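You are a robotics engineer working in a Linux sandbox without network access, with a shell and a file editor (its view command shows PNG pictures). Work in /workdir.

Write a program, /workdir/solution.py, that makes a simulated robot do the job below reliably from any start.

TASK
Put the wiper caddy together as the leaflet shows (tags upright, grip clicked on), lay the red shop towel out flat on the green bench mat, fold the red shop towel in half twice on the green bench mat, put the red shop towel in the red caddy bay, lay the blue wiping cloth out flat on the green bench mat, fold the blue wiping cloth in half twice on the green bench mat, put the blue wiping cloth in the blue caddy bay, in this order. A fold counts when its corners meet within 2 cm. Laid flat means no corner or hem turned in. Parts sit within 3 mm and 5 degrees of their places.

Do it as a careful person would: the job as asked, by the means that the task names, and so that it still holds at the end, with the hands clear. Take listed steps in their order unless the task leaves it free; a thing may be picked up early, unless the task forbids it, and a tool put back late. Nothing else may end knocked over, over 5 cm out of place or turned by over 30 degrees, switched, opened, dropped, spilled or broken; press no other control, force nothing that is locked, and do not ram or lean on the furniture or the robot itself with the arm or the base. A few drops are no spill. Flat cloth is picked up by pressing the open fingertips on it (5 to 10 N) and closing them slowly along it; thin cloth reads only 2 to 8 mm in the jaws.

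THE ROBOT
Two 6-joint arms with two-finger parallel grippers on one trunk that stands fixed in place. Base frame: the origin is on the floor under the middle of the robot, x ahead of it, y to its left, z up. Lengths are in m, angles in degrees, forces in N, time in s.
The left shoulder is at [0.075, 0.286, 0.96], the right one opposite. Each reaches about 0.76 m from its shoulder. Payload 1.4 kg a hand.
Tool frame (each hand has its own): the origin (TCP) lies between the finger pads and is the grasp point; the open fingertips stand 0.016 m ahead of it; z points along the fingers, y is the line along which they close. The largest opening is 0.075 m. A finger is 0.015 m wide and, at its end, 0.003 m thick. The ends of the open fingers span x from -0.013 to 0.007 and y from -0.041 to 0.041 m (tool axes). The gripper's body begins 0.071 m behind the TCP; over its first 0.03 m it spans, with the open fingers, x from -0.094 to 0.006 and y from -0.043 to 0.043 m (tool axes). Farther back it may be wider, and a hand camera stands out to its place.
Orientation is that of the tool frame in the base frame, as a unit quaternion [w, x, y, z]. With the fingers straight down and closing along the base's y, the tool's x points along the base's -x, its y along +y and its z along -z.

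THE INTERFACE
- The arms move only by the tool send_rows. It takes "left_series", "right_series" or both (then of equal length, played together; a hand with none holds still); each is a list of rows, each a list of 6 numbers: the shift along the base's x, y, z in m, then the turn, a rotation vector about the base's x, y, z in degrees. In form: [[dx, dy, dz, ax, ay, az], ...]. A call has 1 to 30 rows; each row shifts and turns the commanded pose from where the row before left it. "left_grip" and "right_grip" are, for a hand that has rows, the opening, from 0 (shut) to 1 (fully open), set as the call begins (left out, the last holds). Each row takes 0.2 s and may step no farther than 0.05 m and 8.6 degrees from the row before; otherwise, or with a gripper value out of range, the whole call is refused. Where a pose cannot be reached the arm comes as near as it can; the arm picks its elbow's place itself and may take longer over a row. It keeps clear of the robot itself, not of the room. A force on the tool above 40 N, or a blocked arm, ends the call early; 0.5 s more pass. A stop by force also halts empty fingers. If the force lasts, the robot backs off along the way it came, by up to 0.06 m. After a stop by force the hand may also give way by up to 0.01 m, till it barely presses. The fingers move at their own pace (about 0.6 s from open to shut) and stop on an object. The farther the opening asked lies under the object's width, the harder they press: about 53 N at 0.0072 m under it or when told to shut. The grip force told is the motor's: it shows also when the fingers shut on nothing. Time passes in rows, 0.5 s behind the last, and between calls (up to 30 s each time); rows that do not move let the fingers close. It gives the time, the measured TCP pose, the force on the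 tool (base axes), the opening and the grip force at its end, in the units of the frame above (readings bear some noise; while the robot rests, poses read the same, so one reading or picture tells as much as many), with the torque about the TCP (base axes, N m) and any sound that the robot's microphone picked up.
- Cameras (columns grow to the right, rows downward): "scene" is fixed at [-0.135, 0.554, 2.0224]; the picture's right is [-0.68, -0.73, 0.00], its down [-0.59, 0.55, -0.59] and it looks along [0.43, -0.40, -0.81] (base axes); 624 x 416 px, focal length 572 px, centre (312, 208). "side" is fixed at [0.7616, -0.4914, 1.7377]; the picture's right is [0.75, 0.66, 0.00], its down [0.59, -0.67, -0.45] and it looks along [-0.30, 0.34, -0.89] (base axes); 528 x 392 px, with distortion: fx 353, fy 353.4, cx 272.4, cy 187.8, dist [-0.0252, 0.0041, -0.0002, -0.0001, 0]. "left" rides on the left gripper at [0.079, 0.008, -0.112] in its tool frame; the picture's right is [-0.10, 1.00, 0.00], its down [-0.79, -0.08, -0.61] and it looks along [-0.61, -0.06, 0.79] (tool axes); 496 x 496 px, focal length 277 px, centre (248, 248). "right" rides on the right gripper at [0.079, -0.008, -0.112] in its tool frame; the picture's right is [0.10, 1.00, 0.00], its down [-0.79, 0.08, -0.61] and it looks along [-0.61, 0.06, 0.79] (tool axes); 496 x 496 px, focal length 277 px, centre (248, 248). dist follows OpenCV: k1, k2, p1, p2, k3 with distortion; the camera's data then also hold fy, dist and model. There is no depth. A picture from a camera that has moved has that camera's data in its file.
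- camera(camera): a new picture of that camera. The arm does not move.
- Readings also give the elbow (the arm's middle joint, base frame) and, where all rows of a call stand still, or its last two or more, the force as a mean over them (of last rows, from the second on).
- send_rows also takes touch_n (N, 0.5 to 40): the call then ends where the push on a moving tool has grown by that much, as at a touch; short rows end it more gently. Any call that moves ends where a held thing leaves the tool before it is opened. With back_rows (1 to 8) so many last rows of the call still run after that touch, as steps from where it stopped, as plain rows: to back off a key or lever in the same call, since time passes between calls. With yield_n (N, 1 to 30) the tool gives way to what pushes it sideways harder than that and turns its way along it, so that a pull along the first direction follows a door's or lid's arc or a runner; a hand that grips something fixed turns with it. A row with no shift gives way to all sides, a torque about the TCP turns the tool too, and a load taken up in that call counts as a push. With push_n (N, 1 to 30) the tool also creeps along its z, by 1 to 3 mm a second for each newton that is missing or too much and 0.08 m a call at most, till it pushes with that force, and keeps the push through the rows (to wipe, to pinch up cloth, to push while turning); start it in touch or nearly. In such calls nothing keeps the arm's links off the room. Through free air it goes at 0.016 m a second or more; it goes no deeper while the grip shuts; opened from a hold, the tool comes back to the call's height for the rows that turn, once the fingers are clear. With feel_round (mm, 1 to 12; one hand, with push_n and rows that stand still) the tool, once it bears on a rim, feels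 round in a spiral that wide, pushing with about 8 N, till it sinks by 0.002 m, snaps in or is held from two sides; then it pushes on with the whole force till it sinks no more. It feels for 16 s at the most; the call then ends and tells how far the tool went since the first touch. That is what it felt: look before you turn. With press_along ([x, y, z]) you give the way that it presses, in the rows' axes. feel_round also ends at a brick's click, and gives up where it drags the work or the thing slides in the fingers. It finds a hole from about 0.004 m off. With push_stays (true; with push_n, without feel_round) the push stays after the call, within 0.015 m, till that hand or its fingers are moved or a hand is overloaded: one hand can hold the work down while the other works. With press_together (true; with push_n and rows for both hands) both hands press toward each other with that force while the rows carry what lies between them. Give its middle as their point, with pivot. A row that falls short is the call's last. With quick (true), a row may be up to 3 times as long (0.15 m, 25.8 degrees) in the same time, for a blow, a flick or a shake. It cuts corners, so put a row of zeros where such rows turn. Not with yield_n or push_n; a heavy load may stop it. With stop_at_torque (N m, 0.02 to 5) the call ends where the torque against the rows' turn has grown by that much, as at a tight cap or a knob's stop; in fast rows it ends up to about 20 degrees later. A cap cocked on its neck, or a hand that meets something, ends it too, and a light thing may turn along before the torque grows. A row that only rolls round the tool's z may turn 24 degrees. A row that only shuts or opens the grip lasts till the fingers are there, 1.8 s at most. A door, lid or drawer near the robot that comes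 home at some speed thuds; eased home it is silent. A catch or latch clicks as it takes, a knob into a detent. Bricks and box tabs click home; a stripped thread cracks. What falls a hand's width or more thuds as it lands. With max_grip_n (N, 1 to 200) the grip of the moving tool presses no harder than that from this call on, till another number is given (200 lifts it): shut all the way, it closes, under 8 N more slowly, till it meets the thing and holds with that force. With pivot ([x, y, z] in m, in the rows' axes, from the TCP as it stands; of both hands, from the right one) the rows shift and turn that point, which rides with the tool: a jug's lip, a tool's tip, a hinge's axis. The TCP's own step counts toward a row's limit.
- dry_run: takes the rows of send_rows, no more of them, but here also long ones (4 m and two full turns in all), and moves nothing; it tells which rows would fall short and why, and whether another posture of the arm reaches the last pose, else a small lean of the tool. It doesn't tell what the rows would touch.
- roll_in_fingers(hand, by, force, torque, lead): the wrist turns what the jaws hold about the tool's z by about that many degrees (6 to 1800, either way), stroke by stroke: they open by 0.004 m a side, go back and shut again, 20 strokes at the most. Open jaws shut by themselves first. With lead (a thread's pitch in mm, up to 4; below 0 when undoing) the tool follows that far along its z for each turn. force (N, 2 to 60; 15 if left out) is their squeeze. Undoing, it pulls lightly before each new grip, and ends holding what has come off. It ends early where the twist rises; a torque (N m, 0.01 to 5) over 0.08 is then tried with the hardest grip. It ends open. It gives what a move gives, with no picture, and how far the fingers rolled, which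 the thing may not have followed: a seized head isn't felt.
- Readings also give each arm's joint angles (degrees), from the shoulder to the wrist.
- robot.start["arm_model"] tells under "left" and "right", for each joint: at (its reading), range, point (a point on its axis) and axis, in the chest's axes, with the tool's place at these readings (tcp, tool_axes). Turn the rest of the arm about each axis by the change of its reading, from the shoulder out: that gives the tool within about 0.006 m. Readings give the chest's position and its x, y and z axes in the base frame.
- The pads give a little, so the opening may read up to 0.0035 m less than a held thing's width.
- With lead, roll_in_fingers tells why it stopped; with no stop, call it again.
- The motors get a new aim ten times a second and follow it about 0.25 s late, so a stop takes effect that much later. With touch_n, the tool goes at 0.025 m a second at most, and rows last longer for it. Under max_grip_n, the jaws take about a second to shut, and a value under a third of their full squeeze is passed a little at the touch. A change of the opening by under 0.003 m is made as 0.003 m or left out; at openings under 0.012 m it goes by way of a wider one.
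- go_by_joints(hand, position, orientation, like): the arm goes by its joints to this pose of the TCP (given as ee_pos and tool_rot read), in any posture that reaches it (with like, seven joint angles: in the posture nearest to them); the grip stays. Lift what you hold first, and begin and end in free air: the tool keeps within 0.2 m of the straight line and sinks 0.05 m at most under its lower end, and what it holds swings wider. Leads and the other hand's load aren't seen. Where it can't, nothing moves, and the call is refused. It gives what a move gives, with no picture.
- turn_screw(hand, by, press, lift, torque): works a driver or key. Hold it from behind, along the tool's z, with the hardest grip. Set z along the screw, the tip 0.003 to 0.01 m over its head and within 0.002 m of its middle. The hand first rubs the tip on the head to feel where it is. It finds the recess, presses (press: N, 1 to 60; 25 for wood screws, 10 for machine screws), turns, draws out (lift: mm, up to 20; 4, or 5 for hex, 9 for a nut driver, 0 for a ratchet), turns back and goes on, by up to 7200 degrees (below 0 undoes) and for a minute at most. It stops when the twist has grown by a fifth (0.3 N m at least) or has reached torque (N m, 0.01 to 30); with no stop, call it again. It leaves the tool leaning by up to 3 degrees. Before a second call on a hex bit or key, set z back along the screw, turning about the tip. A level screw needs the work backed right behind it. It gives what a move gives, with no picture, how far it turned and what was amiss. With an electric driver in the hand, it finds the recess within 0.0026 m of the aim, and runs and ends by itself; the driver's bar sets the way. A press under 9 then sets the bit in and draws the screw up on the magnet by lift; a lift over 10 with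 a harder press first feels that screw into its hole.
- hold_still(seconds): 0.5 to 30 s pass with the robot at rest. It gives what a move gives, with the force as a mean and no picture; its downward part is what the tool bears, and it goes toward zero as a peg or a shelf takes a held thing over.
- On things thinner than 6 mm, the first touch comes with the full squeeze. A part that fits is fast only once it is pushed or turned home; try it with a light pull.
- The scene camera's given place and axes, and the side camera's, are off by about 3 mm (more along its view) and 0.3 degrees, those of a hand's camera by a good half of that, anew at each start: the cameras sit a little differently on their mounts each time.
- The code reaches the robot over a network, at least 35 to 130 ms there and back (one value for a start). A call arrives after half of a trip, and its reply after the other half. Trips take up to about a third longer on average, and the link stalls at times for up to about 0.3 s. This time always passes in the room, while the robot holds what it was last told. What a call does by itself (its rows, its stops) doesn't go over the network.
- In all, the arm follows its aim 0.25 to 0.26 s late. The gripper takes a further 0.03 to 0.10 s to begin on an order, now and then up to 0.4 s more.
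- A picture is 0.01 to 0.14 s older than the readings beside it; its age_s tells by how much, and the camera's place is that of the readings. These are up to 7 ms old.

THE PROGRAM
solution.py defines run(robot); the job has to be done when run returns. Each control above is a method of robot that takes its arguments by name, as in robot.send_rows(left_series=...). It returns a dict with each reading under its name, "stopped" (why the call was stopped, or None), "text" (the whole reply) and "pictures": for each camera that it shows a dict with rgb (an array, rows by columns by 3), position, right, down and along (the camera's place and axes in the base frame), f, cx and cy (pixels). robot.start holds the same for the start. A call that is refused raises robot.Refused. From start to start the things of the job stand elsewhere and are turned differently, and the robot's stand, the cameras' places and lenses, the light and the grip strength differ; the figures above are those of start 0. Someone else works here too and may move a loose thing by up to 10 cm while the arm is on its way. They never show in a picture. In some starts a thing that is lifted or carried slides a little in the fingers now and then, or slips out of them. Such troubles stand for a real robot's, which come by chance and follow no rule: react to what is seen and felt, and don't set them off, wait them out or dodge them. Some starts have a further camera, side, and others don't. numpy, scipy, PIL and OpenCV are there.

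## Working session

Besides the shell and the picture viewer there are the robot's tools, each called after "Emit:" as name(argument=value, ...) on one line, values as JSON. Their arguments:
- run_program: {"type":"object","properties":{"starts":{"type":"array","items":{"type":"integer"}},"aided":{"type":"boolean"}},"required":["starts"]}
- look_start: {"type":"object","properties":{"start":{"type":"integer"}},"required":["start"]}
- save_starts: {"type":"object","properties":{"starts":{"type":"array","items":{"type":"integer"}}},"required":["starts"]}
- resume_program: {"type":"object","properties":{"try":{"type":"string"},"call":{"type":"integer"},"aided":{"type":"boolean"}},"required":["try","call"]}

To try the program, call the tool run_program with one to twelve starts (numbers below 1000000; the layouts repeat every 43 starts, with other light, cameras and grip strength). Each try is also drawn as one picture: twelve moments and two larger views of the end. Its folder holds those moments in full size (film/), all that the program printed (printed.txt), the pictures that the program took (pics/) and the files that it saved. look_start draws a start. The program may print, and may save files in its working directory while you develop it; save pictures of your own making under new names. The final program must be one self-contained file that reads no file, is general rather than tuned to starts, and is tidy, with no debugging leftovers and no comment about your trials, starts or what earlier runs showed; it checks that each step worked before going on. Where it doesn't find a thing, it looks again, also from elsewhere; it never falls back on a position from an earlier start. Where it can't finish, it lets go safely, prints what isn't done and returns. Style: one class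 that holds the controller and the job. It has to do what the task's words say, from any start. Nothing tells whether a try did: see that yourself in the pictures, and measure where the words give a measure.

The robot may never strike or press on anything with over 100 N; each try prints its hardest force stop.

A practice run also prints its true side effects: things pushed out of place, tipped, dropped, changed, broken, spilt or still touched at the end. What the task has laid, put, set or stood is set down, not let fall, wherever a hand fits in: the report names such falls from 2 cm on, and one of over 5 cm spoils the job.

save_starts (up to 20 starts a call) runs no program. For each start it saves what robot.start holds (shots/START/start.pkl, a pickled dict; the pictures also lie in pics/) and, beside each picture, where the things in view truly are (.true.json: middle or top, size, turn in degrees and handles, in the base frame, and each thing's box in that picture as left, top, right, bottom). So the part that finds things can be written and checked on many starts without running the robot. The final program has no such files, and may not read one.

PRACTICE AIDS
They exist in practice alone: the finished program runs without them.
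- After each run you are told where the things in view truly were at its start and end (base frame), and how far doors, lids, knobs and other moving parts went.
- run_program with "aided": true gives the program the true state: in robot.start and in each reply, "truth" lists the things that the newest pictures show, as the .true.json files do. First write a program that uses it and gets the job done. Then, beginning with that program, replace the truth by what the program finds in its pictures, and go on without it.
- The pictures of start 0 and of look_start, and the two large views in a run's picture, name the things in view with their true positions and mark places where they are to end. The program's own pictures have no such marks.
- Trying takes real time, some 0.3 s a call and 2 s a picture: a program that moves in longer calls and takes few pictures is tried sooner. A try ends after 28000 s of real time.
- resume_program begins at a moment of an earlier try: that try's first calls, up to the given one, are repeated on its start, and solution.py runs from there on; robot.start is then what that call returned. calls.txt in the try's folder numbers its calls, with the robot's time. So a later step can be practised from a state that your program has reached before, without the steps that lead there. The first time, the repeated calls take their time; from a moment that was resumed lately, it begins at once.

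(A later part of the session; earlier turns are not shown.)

```bash
cd /workdir && for f in exp/common.py exp/r.py exp/e9.py exp/e14.py exp/e15.py exp/e16.py ; do echo "#### $f"; cat $f; done
```

```text
#### exp/common.py
def both(j,x,z,w,y=0,lean=12): return {h:j.tips_pose(h,np.array([x,y+SIDE[h]*w/2,z]),hand_rotation(-90*SIDE[h],lean)) for h in HANDS}
def go(j,W,**o): return j.move({h:[p[h] for p in W] for h in W[0]},**o)
def up(P,d): return {h:shifted(p,d*Z) for h,p in P.items()}
def sync(j,hands):
    for h in hands: j.command[h]=j.read_pose(h)
def top(j,col):
    cloth=j.survey(col); nm=NAME[col]; say('TOP',j.robot.n,'%.4f'%cloth['area'],j.robot.truth[nm]['lies_open'],j.true(nm,'own_corners').round(3).tolist())
    pickle.dump((j.robot.n,cloth),open('cloths.pkl','ab')); return cloth
#### exp/r.py
def run(robot):
    j=Dev(robot); j.restore('031_start7',152); col='blue'; j.nm=NAME[col]; j.pics=True; j.force=7; j.squeeze=200
    body(j,col)
def body(j,col):
    cloth=last_cloth('031_start7',152); fold2m(j,cloth); j.let_go(HANDS); cloth=top(j,col); say('SIDES',sides(cloth)); C(j,'end'); j.mark('f2'); stow(j,cloth)
#### exp/e9.py
def draw_out(j,cloth,rng):
    h='left' if cloth['middle'][1]>0.08 else rng.choice(HANDS); W=0.05; best=None
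    for c in cloth['corners']:
        o=j.pinch_options(h,cloth,c['point']+0.02*c['inward'],W)
        if o:
            sc=length(c['point']-cloth['middle'])+0.06*corner_merit(c)-0.012*o[0][0]+rng.normal(0,0.01)
            if best is None or sc>best[0]: best=sc,o[0][1],c
    j.park(OTHER[h]); P={h:best[1]}; c=best[2]
    pickle.dump((j.robot.n-1,P),open('plans.pkl','ab'))
    ok=j.pinch(P,W); j.picture(h); say('PINCH1',ok,j.opening(h))
    if not ok: j.shift([h],0.1*Z); return False
    j.move({h:[j.reach_down(h,at_height(0.6*cloth['middle']+0.4*c['point'],0.40)),j.reach_down(h,[0.0,-0.13*SIDE[h],0.41]),j.reach_down(h,[-0.0,0.12*SIDE[h],0.06]),j.reach_down(h,[-0.0,0.16*SIDE[h],0.026])]},speed=0.2)
    j.let_go([h],0.05); j.held=[j.tips(h)[:2]]; return True
def hem(j,cloth,rng,V):
    best=None; W=0.036; H={'X':0.013,'P':0.010,'D':0.022,'C':0.008}[V]; tilt=rng.choice([0,2.5]); sweep=rng.choice([0,1]) if V in 'X' else 1
    fresh=lambda c: 0.45 if any(length(c['point']-p)<0.07 for p in j.held) else 1
    hems=sorted([(m*fresh(a)*fresh(b),a,b) for m,a,b in likely_hems(cloth)],key=lambda t:-t[0])
    for score,a,b in hems[:5]:
        if best and score<best[0]: break
        for l,r in ((a,b),(b,a)):
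            if abs(wrap(heading(l['point']-r['point'])-90))>100: continue
            u=unit(r['point']-l['point']); n=np.array([-u[1],u[0]]); n*=np.sign(n@(cloth['middle']-l['point']))
            T={}; Yw={}
            for h,c,e in (('left',l,u),('right',r,-u)):
                T[h]=c['point']+{'X':0.015*c['inward']+(W/2+H-0.01)*e,'P':0.018*c['inward']+(W/2+H-0.013)*n,'D':(W/2+H)*c['inward'],'C':0.036*c['inward']}[V]
                y={'X':heading(n),'P':heading(e),'D':heading(e-n),'C':heading(e+n)}[V]; bb=j.bearing(h,at_height(T[h],0))
                Yw[h]=y if V=='P' else bb+wrap(y-bb,180)
            P,cost=j.pinch_pair(cloth,T,W,Yw)
            if P and (best is None or score/(1+0.1*cost)>best[0]): best=(score/(1+0.1*cost),P,l,r,cost,np.sign(cross(n,u)))
    if best is None: say('NO PAIR'); return draw_out(j,cloth,rng)
    _,P,l,r,cost,way=best
    say('PAIR',best[0],cost,way,[(c['point'],int(c['angle']),c['runs']) for c in (l,r)],[j.wrist_state(h,P[h]).round() for h in HANDS])
    pickle.dump((j.robot.n,P),open('plans.pkl','ab')); before=j.robot.truth[j.nm]['lies_open']
    ok=j.pinch(P,W); say('PINCH2',ok,[j.opening(h) for h in HANDS])
    if not ok:
        j.shift(HANDS,-0.022*Z,speed=0.06); j.let_go(HANDS,W); return False
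    line=j.tips('left')-j.tips('right'); w=min(length(line),0.3); rot=wrap(90-heading(line))
    yaws={h:np.clip(j.wrist_state(h,P[h])[3]+rot,-28*SIDE[h]-85,-28*SIDE[h]+85) for h in HANDS}
    def one(h,x,z,w):
        p=np.array([x*way,SIDE[h]*w/2+max(0,length(line)-0.25)/2,z])
        for lean in range(10 if abs(yaws[h])>60 and yaws[h]*SIDE[h]<0 else 0,-31,-5):
            pose=j.tips_pose(h,p,hand_rotation(yaws[h],lean))
            if j.trunk_gap(h,pose)>0.035: break
        return pose
    def both(x,z,w): return {h:one(h,x,z,w) for h in HANDS}
    go(j,[{h:shifted(j.aim(h),0.08*Z) for h in HANDS},both(-0.05,0.32,w)])
    for k in range(5):
        w+=0.025; go(j,[both(-0.05,0.32,w)],speed=0.1); got=length(j.tips('left')-j.tips('right')); say('WIDTH',w,got)
        if w-got>0.015 or w>0.3: break
    w=got+j.tense
    say(j.true(j.nm,'own_corners').round(3).tolist())
    if not j.holds_cloth(HANDS): say('LOST')
    out={}
    for h in HANDS:
        d=toward(yaws[h]+90); out[h]=d*np.sign(d@[way,SIDE[h],0])*(V!='C')
    flap=0.012+np.mean([abs(o[0]) for o in out.values()])*W+0.015*(V=='C')
    drop=CLOTH_SIDE-flap; end=CLOTH_SIDE/2-flap; back={'X':0,'P':0.03,'D':0.025,'C':0.015}[V]
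    go(j,[both(-0.15,0.29,w),both(-0.15,drop+0.02,w),both(-0.10,drop-0.02,w),both(end+back-0.03,0.04+back,w),both(end+back,0.02+back,w)],speed=0.18)
    for h in HANDS: j.picture(h)
    E=both(end,0.005,w if V=='P' else got-0.012*sweep)
    def pressed(d): return {h:j.pushing(h,nudged(p,np.r_[d*out[h],np.radians(tilt)*np.cross(Z,out[h])],carried(p,FINGERTIP*Z)),-j.f2*Z) for h,p in E.items()}
    go(j,[up(E,0.002),pressed(0)],speed=0.04)
    go(j,[pressed(W/2+0.014)],speed=0.07,openings=dict.fromkeys(HANDS,W+0.004),max_grip_n=200)
    for h in HANDS: j.picture(h)
    j.held=[j.tips(h)[:2]+0.03*out[h][:2] for h in HANDS]
    go(j,[{h:(at_height(j.pose(h)[0],z),E[h][1]) for h in HANDS} for z in (0.035,0.11)])
    say('LAID',j.robot.n,V,sweep,tilt,way,before,j.robot.truth[j.nm]['lies_open'])
    return True
def square(cloth):
    b=cv2.boxPoints(cv2.minAreaRect(cloth['outline'].astype(np.float32))).astype(float); m=(b+np.roll(b,1,0))/2
    return m[m[:,1].argmax()],m[m[:,1].argmin()]
def fold1(j,cloth):
    l,r=square(cloth); u=unit(r-l); W=0.04
    P,cost=j.pinch_pair(cloth,{'left':l+0.016*u,'right':r-0.016*u},W,{'left':heading(u),'right':heading(-u)})
    pickle.dump((j.robot.n,P),open('plans.pkl','ab'))
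    ok=j.pinch(P,W); say('PINCHA',ok,[j.opening(h) for h in HANDS]); w=length(j.tips('left')-j.tips('right'))+0.012
    def B(x,z,roll=0): return {h:nudged(p,np.r_[0,0,0,0,-np.radians(roll),0],carried(p,FINGERTIP*Z)) for h,p in both(j,x,z,w).items()}
    go(j,[{h:shifted(j.aim(h),0.06*Z) for h in HANDS},B(0.0,0.17),B(0.11,0.15)],speed=0.12); say(j.true(j.nm,'own_corners').round(3).tolist())
    go(j,[B(0.07,0.105),B(-0.02,0.03,35),B(-0.05,0.012,40)],speed=0.12)
    j.set_fingers(dict.fromkeys(HANDS,0.014))
    go(j,[B(-0.08,0.025,40),B(-0.08,0.1,20)],speed=0.1)
def fold2(j,cloth,rng):
    l,r=square(cloth); u=unit(r-l); W=rng.choice([0.05,0.07]); j.force=rng.choice([8,16]); h='right'; j.park('left'); say('FOLD2',W,j.force)
    P={h:j.pinch_options(h,cloth,(l+r)/2+[0.005,0],W,heading(u)+90)[0][1]}
    pickle.dump((j.robot.n-1,P),open('plans.pkl','ab'))
    ok=j.pinch(P,W); say('PINCHB',ok,j.opening(h)); j.picture(h); p=j.tips(h)
    def B(y,z,roll=0): return {h:j.tips_pose(h,np.array([p[0],p[1]+y,z]),turn(X,roll)@hand_rotation(0))}
    go(j,[B(0,0.17),B(0.09,0.15)],speed=0.1); say(j.true(j.nm,'own_corners').round(3).tolist())
    for n in j.fixed: j.picture(n)
    go(j,[B(0.05,0.10),B(-0.04,0.03,35),B(-0.07,0.016,40)],speed=0.1)
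    j.set_fingers({h:0.02}); go(j,[B(-0.11,0.03,40),B(-0.11,0.12,20)],speed=0.1)
def run(robot):
    j=Dev(robot); j.calibrate(); j.set_fingers({'left':0.0}); j.mark('cal')
    s=int(os.getcwd().split('start')[-1]); col=('red','blue')[s%2]; j.nm=NAME[col]; rng=np.random.default_rng(s)
    j.force=7; j.squeeze=200; j.tense=0.012; j.f2=4.5; j.held=[]; V='XXDCXP'[s//2%6]; say('VAR',col,V)
    for k in range(3):
        if draw_out(j,j.whole_cloth(col,[]),rng): break
    for rep in range(9):
        cloth=top(j,col); j.mark('seen'); op=j.robot.truth[j.nm]['lies_open']
        if rep==8 or rep>=5 and op>=0.95-0.02*(rep-5): break
        hem(j,cloth,rng,V)
    if op>0.85 or 'mock' in os.getcwd():
        fold1(j,cloth); cloth=top(j,col); j.mark('fold1'); fold2(j,cloth,rng); top(j,col); j.mark('fold2')
#### exp/e14.py
def tips4(cloth):
    """extreme points: far-left, near-left, near-right, far-right"""
    o=cloth['outline']; a=wrap(cv2.minAreaRect(o.astype(np.float32))[2],90)
    D=[toward(a+45+90*k)[:2] for k in range(4)]
    return [o[(o@d).argmax()] for d in D],D
def plan_lay(j,cloth,H,W):
    best=None; O=cloth['outline']
    fresh=lambda c: 0.45 if any(length(c['point']-p)<0.07 for p in j.held) else 1
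    hems=sorted([(m*fresh(a)*fresh(b),a,b) for m,a,b in likely_hems(cloth)],key=lambda t:-t[0])
    for score,a,b in hems[:5]:
        if best and score<best[0]: break
        u=unit(b['point']-a['point']); n=np.array([-u[1],u[0]]); k=int(1000*(H+W/2))
        if H>0.02: ends=[O[(a['index']-k)%len(O)]+0.013*u,O[(b['index']+k)%len(O)]-0.013*u]
        else: ends=[c['point']+0.018*c['inward']+(W/2+H-0.013)*n for c in (a,b)]
        for l,r in (ends,ends[::-1]):
            if abs(wrap(heading(l-r)-90))>100: continue
            P,cost=j.best_stance({'left':j.pinch_stances('left',cloth,l,W,heading(r-l)),'right':j.pinch_stances('right',cloth,r,W,heading(l-r))})
            if P and (best is None or score/(1+0.1*cost)>best[0]): best=(score/(1+0.1*cost),{h:p[0] for h,p in P.items()},np.sign(cross(n,r-l)))
    return best
def lay(j,cloth,H=0.06,W=0.036,roll=30,flip=False,zt=0.022,back=0.6):
    best=plan_lay(j,cloth,H,W)
    if best is None: say('NO PAIR'); return None
    _,P,way=best
    if flip: way=-way
    pickle.dump((j.robot.n,P),open('plans.pkl','ab'))
    ok=j.pinch(P,W); say('PINCH2',ok,[j.opening(h) for h in HANDS],H,way,flip)
    if not ok:
        j.shift(HANDS,-0.022*Z,speed=0.06); j.let_go(HANDS,W); return False
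    line=j.tips('left')-j.tips('right'); w=min(length(line),0.3); rot=wrap(90-heading(line))
    yaws={h:np.clip(j.wrist_state(h,P[h])[3]+rot,-28*SIDE[h]-85,-28*SIDE[h]+85) for h in HANDS}
    def one(h,x,z,w,roll):
        p=np.array([x*way,0.01+SIDE[h]*w/2+max(0,length(line)-0.25)/2,z])
        for lean in range((18 if h=='left' else 4) if abs(yaws[h])>60 and yaws[h]*SIDE[h]<0 else 0,-31,-5):
            pose=j.tips_pose(h,p,turn(Y,-roll*way)@hand_rotation(yaws[h],lean))
            if j.trunk_gap(h,pose)>0.035: break
        return shifted(pose,trail[h])
    def B(x,z,roll=0): return {h:one(h,x,z,w,roll) for h in HANDS}
    L=CLOTH_SIDE-W-H; trail={h:np.zeros(3) for h in HANDS}
    go(j,[{h:shifted(j.aim(h),0.08*Z) for h in HANDS},B(-0.08,L+0.07)])
    trail={h:(j.aim(h)[0]-j.pose(h)[0])*[1,0,1] for h in HANDS}
    for k in range(5):
        w+=0.025; go(j,[B(-0.08,L+0.07)],speed=0.1); got=length(j.tips('left')-j.tips('right')); say('WIDTH',w,got)
        if w-got>0.015 or w>0.3: break
    w=got+0.012
    say('HANG',j.true(j.nm,'own_corners').round(3).tolist())
    first=[B(-0.165,L+0.06),B(-0.165,L+0.015),B(-0.115,L-0.02)]
    if H>0.02:
        xt=-CLOTH_SIDE/2+L-0.35*H
        go(j,first+[B(xt-0.02,H+0.012,roll/2),B(xt,H+0.008,roll)],speed=0.15)
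        say('HANG',j.true(j.nm,'own_corners').round(3).tolist()); xe=xt-back*H
        if j.pics:
            for h in HANDS: j.picture(h)
        go(j,[B(xe,zt,roll)],speed=0.06)
    else:
        xe=-CLOTH_SIDE/2+L; roll=0
        go(j,first+[B(xe-0.03,0.04),B(xe,0.012)],speed=0.18)
    if j.pics:
        for h in HANDS: j.picture(h)
    if not j.holds_cloth(HANDS): say('LOST')
    w=got; z=zt if H>0.02 else 0.012
    go(j,[B(xe,z,roll)],openings=dict.fromkeys(HANDS,0.024),rest=1)
    go(j,[B(xe-0.03*np.sin(np.radians(roll)),z+0.03,roll),B(xe-0.03,0.1,roll/2)])
    j.held=[np.array([way*0.11,s*0.12]) for s in (1,-1)]
    return way
def unroll(j,cloth,way,side=0.04):
    C,D=tips4(cloth); (a,b),(c,d)=((0,3),(1,2))[::int(way)]
    u=unit(C[c]-C[d]); n=way*np.array([u[1],-u[0]]); O=cloth['outline']; lines={}
    mid=(C[c]+C[d])/2
    for h,k in zip(HANDS,(a,b)):
        near=O[abs((O-C[k])@u+SIDE[h]*side)<0.002]; s=near[(near@n).argmax()]-0.012*n
        lines[h]=(s,mid+(CLOTH_SIDE-0.012+0.008)*n+SIDE[h]*(CLOTH_SIDE/2-side+0.004)*u)
    return j.stroke(lines)
#### exp/e15.py
def lay_s(j,cloth,H=0.014,W=0.036,roll=15,force=4.0,sweep=0.014,over=0.012):
    best=plan_lay(j,cloth,H,W)
    if best is None: say('NO PAIR'); return None
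    _,P,way=best
    pickle.dump((j.robot.n,P),open('plans.pkl','ab'))
    ok=j.pinch(P,W); say('PINCH2',ok,[j.opening(h) for h in HANDS],H,way)
    if not ok:
        j.shift(HANDS,-0.022*Z,speed=0.06); j.let_go(HANDS,W); return False
    line=j.tips('left')-j.tips('right'); w=min(length(line),0.3); rot=wrap(90-heading(line))
    yaws={h:np.clip(j.wrist_state(h,P[h])[3]+rot,-28*SIDE[h]-85,-28*SIDE[h]+85) for h in HANDS}
    x0=np.clip(0.40-j.bench[0][0],-0.018,0.018)
    def one(h,x,z,w,roll,op):
        p=np.array([x0+x*way,0.01+SIDE[h]*w/2+max(0,length(line)-0.25)/2,0])
        for lean in range((16 if h=='left' else 6) if abs(yaws[h])>60 and yaws[h]*SIDE[h]<0 else 0,-31,-5):
            R=turn(Y,-roll*way)@hand_rotation(yaws[h],lean); out=R[:,1]*np.sign(R[0,1]*way)*op/2
            pose=j.within_reach(h,shifted(j.on_cloth(p,R),z*Z-out),2.0,FINGERTIP)
            if j.trunk_gap(h,pose)>0.03: break
        return shifted(pose,trail[h])
    def B(x,z,roll=0,op=0): return {h:one(h,x,z,w,roll,op) for h in HANDS}
    def F(b,mu): return {h:j.pushing(h,p,force*(mu*way*X-Z)) for h,p in b.items()}
    L=CLOTH_SIDE-W-H; trail={h:np.zeros(3) for h in HANDS}
    go(j,[{h:shifted(j.aim(h),0.08*Z) for h in HANDS},B(-0.08,L+0.07)])
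    trail={h:(j.aim(h)[0]-j.pose(h)[0])*[1,0,1] for h in HANDS}
    for k in range(5):
        w+=0.025; go(j,[B(-0.08,L+0.07)],speed=0.1); got=length(j.tips('left')-j.tips('right')); say('WIDTH',w,got)
        if w-got>0.015 or w>0.3: break
    w=got+0.012
    xt=-CLOTH_SIDE/2+L-0.45*(H+0.01)-over; xe=xt-sweep
    go(j,[B(-0.17,L+0.06),B(-0.17,L+0.015),B(-0.125,L-0.02),B(xt-0.025,H+0.025,roll),B(xt,H+0.008,roll)],speed=0.18)
    trail={h:(j.aim(h)[0]-j.pose(h)[0])*[1,0,1] for h in HANDS}
    def shot(t):
        say('HANG',t,j.true(j.nm,'own_corners').round(3).tolist())
        if j.pics:
            for h in HANDS: j.picture(h)
    shot('air')
    go(j,[B(xe,0.002,roll),F(B(xe,0,0),0),F(B(xe,0,-15,0.005),0)],speed=0.04,spin=25)
    shot('down')
    if not j.holds_cloth(HANDS): say('LOST')
    end=CLOTH_SIDE/2-H
    go(j,[F(B(xe+0.04,0,-7,0.064),0.7),F(B(end,0,-6,0.064),0.7)],speed=0.04,openings=dict.fromkeys(HANDS,0.06))
    shot('drawn'); say('LAG',[(B(end,0,-6,0.064)[h][0]-trail[h]-j.pose(h)[0]).round(3) for h in HANDS],[j.wrist_state(h,j.pose(h)).round() for h in HANDS])
    go(j,[{h:shifted(j.pose(h),z*Z) for h in HANDS} for z in (0.015,0.08)],speed=0.12)
    j.held=[np.array([way*0.11,s*0.12]) for s in (1,-1)]
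    return way
#### exp/e16.py
def C(j,t): 
    c=j.true(j.nm,'own_corners'); say('HANG',t,c.round(3).tolist(),np.sort(length(c[:,None]-c[None])[np.triu_indices(4,1)]*1000).round())
def shot(j,t,hands=HANDS):
    for h in hands: j.picture(h)
    C(j,t)
def sides(cloth):
    c=cloth_corners(cloth); return (length(c-np.roll(c,-1,0))*1000).round(1)
def fold1(j,cloth,way=1,W=0.036,roll=35):
    c=cloth_corners(cloth); l,r=(c[0]+c[1])/2,(c[2]+c[3])/2; u=unit(r-l); T={'left':l+0.017*u,'right':r-0.017*u}
    P,cost=j.best_stance({h:j.stances(h,[(0,heading(SIDE[h]*u),[T[h]])],W) for h in HANDS}); P={h:p[0] for h,p in P.items()}
    pickle.dump((j.robot.n,P),open('plans.pkl','ab'))
    ok=j.pinch(P,W); say('PINCHA',ok,[j.opening(h) for h in HANDS]); got=length(j.tips('left')-j.tips('right')); w=got+0.012
    def one(h,x,z,w,roll):
        for lean in range(18 if h=='left' else 4,-31,-5):
            pose=j.within_reach(h,shifted(j.on_cloth([x,0.015+SIDE[h]*w/2],turn(Y,roll*way)@hand_rotation(-90*SIDE[h],lean)),z*Z),2.0,FINGERTIP)
            if j.trunk_gap(h,pose)>0.02: break
        return shifted(pose,trail[h])
    def B(s,z,roll=0): return {h:one(h,end+s*way,z,w,roll) for h in HANDS}
    L=(CLOTH_SIDE-W)/2; end=0.455-j.bench[0][0]; trail={h:np.zeros(3) for h in HANDS}
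    go(j,[{h:shifted(j.aim(h),0.11*Z) for h in HANDS},B(-L-0.045,L+0.02)],speed=0.12); shot(j,'up')
    trail={h:(j.aim(h)[0]-j.pose(h)[0])*[1,0,1] for h in HANDS}
    go(j,[B(-L-0.04,L+0.006),B(-L+0.01,L-0.015),B(-0.03,0.03,roll),B(0,0.006,roll)],speed=0.1); shot(j,'down')
    w=got; go(j,[B(0,0.009,roll)],openings=dict.fromkeys(HANDS,0.016),rest=1)
    go(j,[B(0.02,0.025,roll),B(0.02,0.1,roll/2)],speed=0.1)
def fold2(j,cloth,W=0.05,force=8,roll=45):
    c=cloth_corners(cloth); u=unit(c[0]+c[1]-c[2]-c[3]); h='right'; j.park('left'); j.force=force
    P={h:j.stances(h,[(0,heading(u)-90,[c.mean(0)])],W)[0][1][0]}
    pickle.dump((j.robot.n-1,P),open('plans.pkl','ab'))
    ok=j.pinch(P,W); say('PINCHB',ok,j.opening(h),j.wrist_state(h,P[h]).round()); shot(j,'pinched',[h]); p=j.tips(h); L=(CLOTH_SIDE-W)/2
    lean=np.degrees(np.arccos(-P[h][1][2,2]))
    def B(y,z,roll=0): return {h:j.tips_pose(h,np.array([0.0,0.02+y,z+CLOTH_TOP]),turn(X,roll)@hand_rotation(0,lean))}
    go(j,[{h:shifted(j.aim(h),0.11*Z)},B(L+0.045,L+0.025)],speed=0.1); shot(j,'up',[h,'scene'])
    go(j,[B(L+0.04,L+0.006),B(L-0.01,L-0.015),B(0.03,0.03,roll),B(0,0.008,roll)],speed=0.1); shot(j,'down',[h])
    go(j,[B(0,0.012,roll)],openings={h:0.022},rest=1); go(j,[B(-0.03,0.03,roll),B(-0.03,0.1,roll/2)],speed=0.1)
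def stow(j,cloth,W=0.05,force=8,roll=15):
    c=cloth_corners(cloth); u=unit(c[0]+c[1]-c[2]-c[3]); h='right'; j.park('left'); j.force=force
    P={h:j.stances(h,[(0,heading(u)-90,[(c[2]+c[3])/2+(W/2+0.008)*u])],W)[0][1][0]}
    pickle.dump((j.robot.n-1,P),open('plans.pkl','ab'))
    ok=j.pinch(P,W); say('PINCHC',ok,j.opening(h)); shot(j,'pinched',[h]); L=CLOTH_SIDE/2-W-0.008
    def B(y,z,roll=0): return {h:j.tips_pose(h,carried(j.caddy,[BAY_X[cloth['colour']],y,z+0.006]),turn(X,roll)@hand_rotation(0,20))}
    go(j,[{h:shifted(j.aim(h),0.18*Z)},B(0.06,0.21)],speed=0.12); shot(j,'up',[h])
    go(j,[B(0.065,L+0.02),B(0.025,L-0.005),B(0.06-L,0.02,roll)],speed=0.08); shot(j,'down',[h])
    go(j,[B(0.06-L,0.02,roll)],openings={h:0.03},rest=1); go(j,[B(0.045-L,0.06,roll),B(0.045-L,0.2)],speed=0.1); shot(j,'end',[h])
```

```bash
cd /workdir && for f in exp/e17.py exp/e18.py exp/e19.py exp/e11.py build.sh dev/go.sh dev/see.sh; do echo "#### $f"; cat $f; done; ls dev
```

```text
#### exp/e17.py
def last_cloth(run,n):
    with open('/workdir/runs/%s/cloths.pkl'%run,'rb') as f:
        while True:
            k,c=pickle.load(f)
            if k==n: return c
def edge_pose(j,h,e,inward,W,gap,roll,lean,yaw):
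    """outer finger on the mat, gap outside the edge point e"""
    n=at_height(inward,0); R=turn(np.cross(n,Z),roll)@hand_rotation(yaw,lean); half=R[:,1]*np.sign(R[:,1]@n)*W/2
    return shifted(j.on_cloth(e-gap*inward,R),half-0.002*Z)
def edge_test(j,cloth,y,W,roll,plough,bias,force=7,h='right',lean=10):
    O=cloth['outline']; near=O[abs(O[:,1]-y)<0.008]; e=np.array([near[:,0].max(),y]); n=np.array([-1.0,0]); N=at_height(n,0)
    P=edge_pose(j,h,e,n,W,0.006,roll,lean,-90*SIDE[h])
    j.hover({h:P},W); trail=j.aim(h)[0]-j.pose(h)[0]; j.press({h:P},force); shot(j,'pressed',[h])
    if plough or bias: j.move({h:shifted(j.pushing(h,shifted(P,plough*N),bias*N-force*Z),trail)},speed=0.03); shot(j,'plough',[h])
    j.set_fingers({h:0.0}); say('PINCHE',y,j.opening(h),j.tips(h)[0]-e[0]); shot(j,'shut',[h])
    j.move({h:shifted((j.pose(h)[0],P[1]),0.025*Z)},speed=0.06); shot(j,'lift',HANDS)
    j.shift([h],-0.02*Z,speed=0.06); j.let_go([h],0.02)
def fold2b(j,cloth,W=0.06,roll=45):
    c=cloth_corners(cloth); u=unit(c[0]+c[1]-c[2]-c[3]); n=np.array([u[1],-u[0]]); h='right'; yaw=heading(n)
    j.move({'left':j.view_pose('left',[0.04,0.02,0.03],0.36,-60,60)})
    P={h:j.stances(h,[(0,yaw,[(c[1]+c[2])/2+0.014*n])],W)[0][1][0]}
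    ok=j.pinch(P,W); say('PINCHB',ok,j.opening(h)); shot(j,'spine')
    j.move({h:shifted(P[h],0.008*Z)},speed=0.06); j.set_fingers({h:0.03})
    Q=shifted(j.stances(h,[(0,yaw,[c.mean(0)+0.004*n])],0.03)[0][1][0],0.006*Z)
    j.move({h:[shifted(P[h],0.04*Z),shifted(Q,0.04*Z)]},speed=0.1); shot(j,'hump')
    j.move_on({h:Q},speed=0.06); j.set_fingers({h:0.0}); say('PINCHB2',j.opening(h)); shot(j,'regrasp')
    L=0.12; lean=10
    def B(y,z,roll=0): return {h:j.tips_pose(h,np.array([0.0,-0.02+y,z+CLOTH_TOP]),turn(X,roll)@hand_rotation(0,lean))}
    go(j,[{h:shifted(j.aim(h),0.11*Z)},B(0.06,L+0.03)],speed=0.1); shot(j,'up'); j.park('left')
    go(j,[B(L+0.045,L+0.03),B(L+0.04,L+0.01),B(L-0.01,L-0.015),B(0.03,0.03,roll),B(0,0.008,roll)],speed=0.1); shot(j,'down',[h])
    go(j,[B(0,0.012,roll)],openings={h:0.022},rest=1); go(j,[B(-0.03,0.03,roll),B(-0.03,0.1,roll/2)],speed=0.1)
def edge_pinch(j,h,e,inward,W,force=7,gap=0.006):
    b=j.bearing(h,at_height(e,0)); yaw=b+wrap(heading(inward)+90-b,180)
    P=j.stances(h,[(0,yaw,[e+(W/2-gap)*inward])],W)[0][1][0]
    j.hover({h:P},W); j.press({h:P},force); j.set_fingers({h:0.0}); d=(j.tips(h)[:2]-e)@inward; say('PINCHE',j.opening(h),d,j.wrist_state(h,P).round()); shot(j,'shut',[h])
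    j.move({h:shifted((j.pose(h)[0],P[1]),0.02*Z)},speed=0.08)
    return np.degrees(np.arcsin(P[1][:,2]@toward(yaw))),d
def fold2h(j,cloth,W=0.038,ends=(0,3)):
    c=cloth_corners(cloth); u=unit(c[0]+c[1]-c[2]-c[3]); h='right'
    j.move({'left':j.view_pose('left',[0.0,-0.02,0.03],0.42,-80,55)})
    lean,d=edge_pinch(j,h,(c[2]+c[3])/2,u,W)
    if j.opening(h)<0.0027 and 'mock' not in os.getcwd(): return
    L=CLOTH_SIDE-d; s=CLOTH_SIDE/2-d; y0=-0.08; x0=0.0; yaw=0; trail=np.zeros(3)
    def B(y,z,roll=0): return {h:shifted(j.tips_pose(h,np.array([x0,y0,z+CLOTH_TOP])+y*toward(yaw+90),turn(X,roll)@hand_rotation(yaw,lean)),trail)}
    go(j,[{h:shifted(j.aim(h),0.12*Z+0.04*Y)},B(-0.03,L+0.03)],speed=0.15,rest=2); shot(j,'up'); trail=j.aim(h)[0]-j.pose(h)[0]
    go(j,[B(-0.025,L+0.006),B(0.025,L-0.015),B(0.16,s+0.005)],speed=0.1); shot(j,'half')
    go(j,[B(0.10,s-0.01),B(d+0.03,0.06)],speed=0.1); shot(j,'over')
    e=j.true(j.nm,'own_corners')[list(ends)].mean(0); x0=e[0]-CLOTH_SIDE/4; y0=e[1]
    go(j,[B(d+0.002,0.04),B(d,0.008)],speed=0.06); shot(j,'down')
    go(j,[B(d-0.012,0.012)],openings={h:0.03},rest=1); go(j,[B(d-0.012,0.1)],speed=0.1)
def edge_pinch(j,h,e,inward,W,force=5,gap=0.005,roll=5,lean=10):
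    b=j.bearing(h,at_height(e,0)); yaw=b+wrap(heading(inward)+90-b,180); N=at_height(inward,0)
    P=edge_pose(j,h,e,inward,W,gap,roll,lean,yaw)
    def st(t):
        R=j.pose(h)[1]; y=R[:,1]*np.sign(R[:,1]@N); o=j.opening(h)/2; p=j.tips(h)-at_height(e,0)
        say('PINCHE',t,'t %.1f op %.1f outer %.1f inner %.1f along %.1f z %.1f roll %.1f'%(j.reading['time'],2000*o,1000*(p@N-o),1000*(p@N+o),1000*cross(N,p),1000*p[2],np.degrees(np.arcsin(y[2]))),j.reading[h+'_ft_force'])
    j.hover({h:P},W); st('hover'); j.press({h:P},force); st('pressed'); j.picture(h)
    for w in (2*W/3,W/3,0):
        j.shift([h],W/6*N,openings={h:w}); st('step'); j.picture(h)
    j.set_fingers({h:0.0}); st('shut'); d=(j.tips(h)[:2]-e)@inward; C(j,'shut')
    j.move({h:(j.pose(h)[0]+0.02*Z,hand_rotation(yaw,lean))},speed=0.08)
    return lean,d
def edge_pinch(j,h,e,inward,W,force=7,gap=0.004,roll=2.5,lean=10,follow=0.028):
    b=j.bearing(h,at_height(e,0)); yaw=b+wrap(heading(inward)+90-b,180); N=at_height(inward,0)
    P=edge_pose(j,h,e,inward,W,gap,roll,lean,yaw)
    def st(t):
        R=j.pose(h)[1]; y=R[:,1]*np.sign(R[:,1]@N); o=j.opening(h)/2; p=j.tips(h)-at_height(e,0)
        say('PINCHE',t,'t %.1f op %.1f outer %.1f inner %.1f along %.1f z %.1f roll %.1f'%(j.reading['time'],2000*o,1000*(p@N-o),1000*(p@N+o),1000*cross(N,p),1000*p[2],np.degrees(np.arcsin(y[2]))),j.reading[h+'_ft_force'],j.reading[h+'_grip_force'])
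    j.hover({h:P},W); j.press({h:P},force); st('pressed')
    if follow: j.shift([h],follow*N,speed=follow/0.8,openings={h:0.0},max_grip_n=45); st('step')
    j.set_fingers({h:0.0},max_grip_n=200); st('shut'); d=(j.tips(h)[:2]-e)@inward; shot(j,'shut',[h])
    j.move({h:(j.pose(h)[0]+0.03*Z,hand_rotation(yaw,lean))},speed=0.08); shot(j,'lift',[h]); st('lift')
    return lean,d
#### exp/e18.py
def hem_at(j,h,col,p,n):
    """where the cloth begins on the line through p along n"""
    v=j.picture(h); s=np.arange(-0.04,0.04,0.0005); u=np.array([-n[1],n[0]])
    G=np.array([[at_height(p+a*n+b*u,CLOTH_TOP) for a in s] for b in (-0.018,-0.009,0,0.009,0.018)]); px=project(v,G)
    m=sample(v[col].astype(np.float32),px); e=[s[(r>0.5).argmax()] for r in m]; say('PINCH hem',np.round(np.array(e)*1000,1)); return p+np.median(e)*n
def fold2m(j,cloth,W=0.036,far='right',push=0.022,pf=2.0):
    c=cloth_corners(cloth); u=unit(c[0]+c[1]-c[2]-c[3]); n=np.array([u[1],-u[0]]); near=OTHER[far]; yaw=heading(n); N=at_height(n,0); col=cloth['colour']; s=SIDE[far]
    spine,hem=(c[0]+c[3])/2,(c[1]+c[2])/2
    def H(h,p,z=0,roll=0,lean=10,yaw=yaw): return j.within_reach(h,shifted(j.on_cloth(p,turn(toward(yaw),-SIDE[h]*roll)@hand_rotation(yaw,lean)),z*Z),2.0,FINGERTIP)
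    j.park(far); j.hover({near:H(near,hem+0.016*n)},W); trail=j.aim(near)[0]-j.pose(near)[0]
    j.press({near:H(near,hem+0.016*n)},pf); j.move({near:shifted(j.pushing(near,H(near,hem+(0.016+push)*n),pf*(0.6*N-Z)),trail)},speed=0.04); shot(j,'pushed',[near])
    j.move({near:[shifted(j.pose(near),0.015*Z),H(near,hem-0.03*n-0.09*s*u,0.05,20)]},speed=0.12)
    sp=spine-0.012*n; P=H(far,sp,lean=4); j.hover({far:P},W+0.008); j.press({far:P},8); j.set_fingers({far:0.0}); say('PINCHS',j.opening(far)); shot(j,'spine',[far])
    if not j.holds_cloth([far]): return
    j.move({far:[H(far,sp,0.004,lean=4),H(far,sp,0.006,42,0)]},speed=0.08)
    j.move({near:[H(near,hem-0.01*n,0.03),H(near,hem+0.008*n,0.014)]},speed=0.12); hem=hem_at(j,near,col,hem,n); C(j,'rolled'); say('PINCH gap',j.arm_gap({near:H(near,hem+0.009*n)}))
    j.press({near:H(near,hem+0.009*n)},7); j.picture(near); j.set_fingers({near:0.0}); say('PINCHH',j.opening(near)); shot(j,'hem',[near])
    got=length(j.tips(far)-j.tips(near)); w=got+0.008; L=(CLOTH_SIDE-W)/2; mid=(j.tips(far)+j.tips(near))/2
    def B(y,z,rf=22,rn=20): return {far:H(far,np.array([mid[0]+w/2,y]),z,rf,2,0),near:H(near,np.array([mid[0]-w/2,y]),z,rn,10,0)}
    e=0.015+s*0.05
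    go(j,[B(mid[1],0.02,42,0),B(mid[1],0.11),B(e-s*(L+0.045),L+0.02)],speed=0.1); shot(j,'up'); say('PINCH w',got,length(j.tips(far)-j.tips(near)))
    go(j,[B(e-s*(L+0.04),L+0.006),B(e-s*(L-0.01),L-0.015),B(e-s*0.03,0.03,42,0),B(e,0.008,42,0)],speed=0.1); shot(j,'down')
    w=got; go(j,[B(e,0.011,42,0)],openings=dict.fromkeys(HANDS,0.02),rest=1)
    go(j,[B(e+s*0.025,0.025,42,0),B(e+s*0.025,0.1,30,15)],speed=0.1)
#### exp/e19.py
def fold2m(j,cloth,W=0.034,far='right',push=0.014,pf=2.0,hl=20):
    c=cloth_corners(cloth); u=unit(c[0]+c[1]-c[2]-c[3]); n=np.array([u[1],-u[0]]); near=OTHER[far]; yaw=heading(n); N=at_height(n,0); col=cloth['colour']; s=SIDE[far]
    spine,hem=(c[0]+c[3])/2+0.003*s*u,(c[1]+c[2])/2+0.003*s*u
    def H0(h,p,z=0,roll=0,lean=hl,yaw=yaw,t=0): return shifted(j.on_cloth(p,turn(toward(yaw),-SIDE[h]*roll)@hand_rotation(yaw+t,lean)),z*Z)
    def H(h,*a,**k): return j.within_reach(h,H0(h,*a,**k),2.0,FINGERTIP)
    j.park(far); j.hover({near:H(near,hem+0.016*n)},W); trail=j.aim(near)[0]-j.pose(near)[0]
    j.press({near:H(near,hem+0.016*n)},pf); j.move({near:shifted(j.pushing(near,H(near,hem+(0.016+push)*n),pf*(0.6*N-Z)),trail)},speed=0.04); shot(j,'pushed',[near])
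    j.move({near:[shifted(j.pose(near),0.012*Z),H(near,hem+0.007*n,0.012)]},speed=0.08); hem=hem_at(j,near,col,hem,n); hp=hem+0.008*n
    j.press({near:H(near,hp)},7); j.picture(near); j.set_fingers({near:0.0}); say('PINCHH',j.opening(near)); shot(j,'hem',[near])
    sp=spine-0.026*n; P=H(far,sp,lean=2); B0=j.balls(far,P)
    o=sorted(itertools.product(range(0,56,5),range(0,46,5),(-30,-15,0,15,30)),key=lambda c:np.hypot(c[0],c[1]-hl)+abs(c[2])*0.7)
    for r,l,t in o:
        Q=H0(near,hp,0.005,r,l,yaw,t)
        if j.room(near,Q)>2 and ball_gap(B0,j.balls(near,Q))>0.014 and j.trunk_gap(near,Q)>0.025 and j.gap_to_things(near,Q,0)>0.008: break
    say('PINCH room',r,l,t,j.wrist_state(far,P).round())
    j.move({near:[H(near,hp,0.004),Q],far:[H(far,sp+0.03*n+0.15*s*u,0.15,lean=2),H(far,sp+0.015*n+0.05*s*u,0.03,lean=2)]},openings={far:W+0.004}); C(j,'rolled')
    j.move({far:shifted(P,0.016*Z)},speed=0.1); j.press({far:P},8); j.picture(far); j.set_fingers({far:0.0}); say('PINCHS',j.opening(far)); shot(j,'spine',[far])
    if not j.holds_cloth([far]): return
    got=length(j.tips(far)-j.tips(near)); w=got+0.012; L=(CLOTH_SIDE-W)/2; mid=(j.tips(far)+j.tips(near))/2
    def B(y,z,rf=22,rn=20): return {far:H(far,np.array([mid[0]+w/2,y]),z,rf,2,0),near:H(near,np.array([mid[0]-w/2,y]),z,rn,hl,0)}
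    s=-s; e=0.03+s*0.065
    go(j,[B(mid[1],0.03,15,30),B(mid[1],0.11),B(e-s*(L+0.06),L+0.02)],speed=0.1); shot(j,'up'); say('PINCH w',got,length(j.tips(far)-j.tips(near)))
    go(j,[B(e-s*(L+0.055),L+0.006),B(e-s*(L-0.01),L-0.02),B(e-s*0.03,0.03,0,45),B(e,0.008,0,45)],speed=0.1); shot(j,'down')
    w=got; go(j,[B(e,0.011,0,45)],openings=dict.fromkeys(HANDS,0.02),rest=1)
    go(j,[B(e+s*0.025,0.025,0,45),B(e+s*0.025,0.1,10,35)],speed=0.1)

def stow(j,cloth,W=0.05):
    c=cloth_corners(cloth); u=unit(c[0]+c[1]-c[2]-c[3]); h='right'; j.park('left'); e=(c[0]+c[1])/2
    lean,d=edge_pinch(j,h,e,-u,W,force=5,gap=0.008,roll=4,follow=0.016); L=CLOTH_SIDE/2-0.035
    def B(x,z): return {h:j.tips_pose(h,carried(j.caddy,[BAY_X[cloth['colour']]+x,0,z+0.006]),hand_rotation(-90,lean))}
    go(j,[{h:shifted(j.aim(h),0.17*Z)},B(-0.05,0.22)],speed=0.12); shot(j,'up',[h])
    go(j,[B(-0.06,L+0.03),B(-0.075,L+0.01),B(-0.035,L-0.012),B(-0.065+L,0.015)],speed=0.08); shot(j,'down',[h])
    go(j,[B(-0.065+L,0.018)],openings={h:0.03},rest=1); go(j,[B(-0.06+L,0.06),B(-0.06+L,0.2)],speed=0.1); shot(j,'end',[h])
#### exp/e11.py
def run(robot):
    j=Dev(robot); j.calibrate(); j.mark('cal')
    for name in PART_SIZE:
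        try: say('DONE',name,j.assemble(name) is not None); j.report(name)
        except RuntimeError as e: say('ERR',e)
        j.mark(name)
    j.fly({h:j.park_pose(h) for h in HANDS}); j.mark('end')
#### build.sh
#!/bin/bash
# usage: build.sh [experiment.py]   (no argument: the final program)
cd /workdir
if [ -n "$1" ]; then cat src/[1-8]*.py dev/devtail.py "$@" > solution.py; else cat src/*.py > solution.py; fi
cat src/[1-8]*.py > dev/lib.py
python3 -m py_compile solution.py
#### dev/go.sh
cd /workdir; ./build.sh "$@" exp/r.py /tmp/m.py && python3 dev/mock.py 1 && ./build.sh "$@" exp/r.py
#### dev/see.sh
cd /workdir; bash dev/last.sh "${1:-TOP|PINCH|>>|HANG|SIDES}" 200 0.0015 4; R=$(ls runs | tail -1); cd dev; python3 hands.py $R 6 200 0 9999 ${2:-130}
python3 -c "
import cv2,numpy as np
a=cv2.imread('/workdir/v/a.png');b=cv2.imread('/workdir/v/b.png');w=max(a.shape[1],b.shape[1])
cv2.imwrite('/workdir/v/c.png',np.vstack([np.pad(i,((0,0),(0,w-i.shape[1]),(0,0))) for i in (b,a)]))"
__pycache__
base0.py
cal004.pkl
cal004b.pkl
crop.py
devtail.py
dv.py
go.sh
hands.py
kin.py
last.sh
lib.py
logbot.py
mock.py
parts.py
rect.py
see.sh
seq.sh
sim0.py
t1.py
t10.py
t11.py
t12.py
t13.py
t14.py
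t15.py
t16.py
t17.py
t18.py
t19.py
t2.py
t20.py
t21.py
t22.py
t3.py
t4.py
t5.py
t6.py
t7.py
t8.py
t9.py
tips.py
tops.py
vis0.py
```

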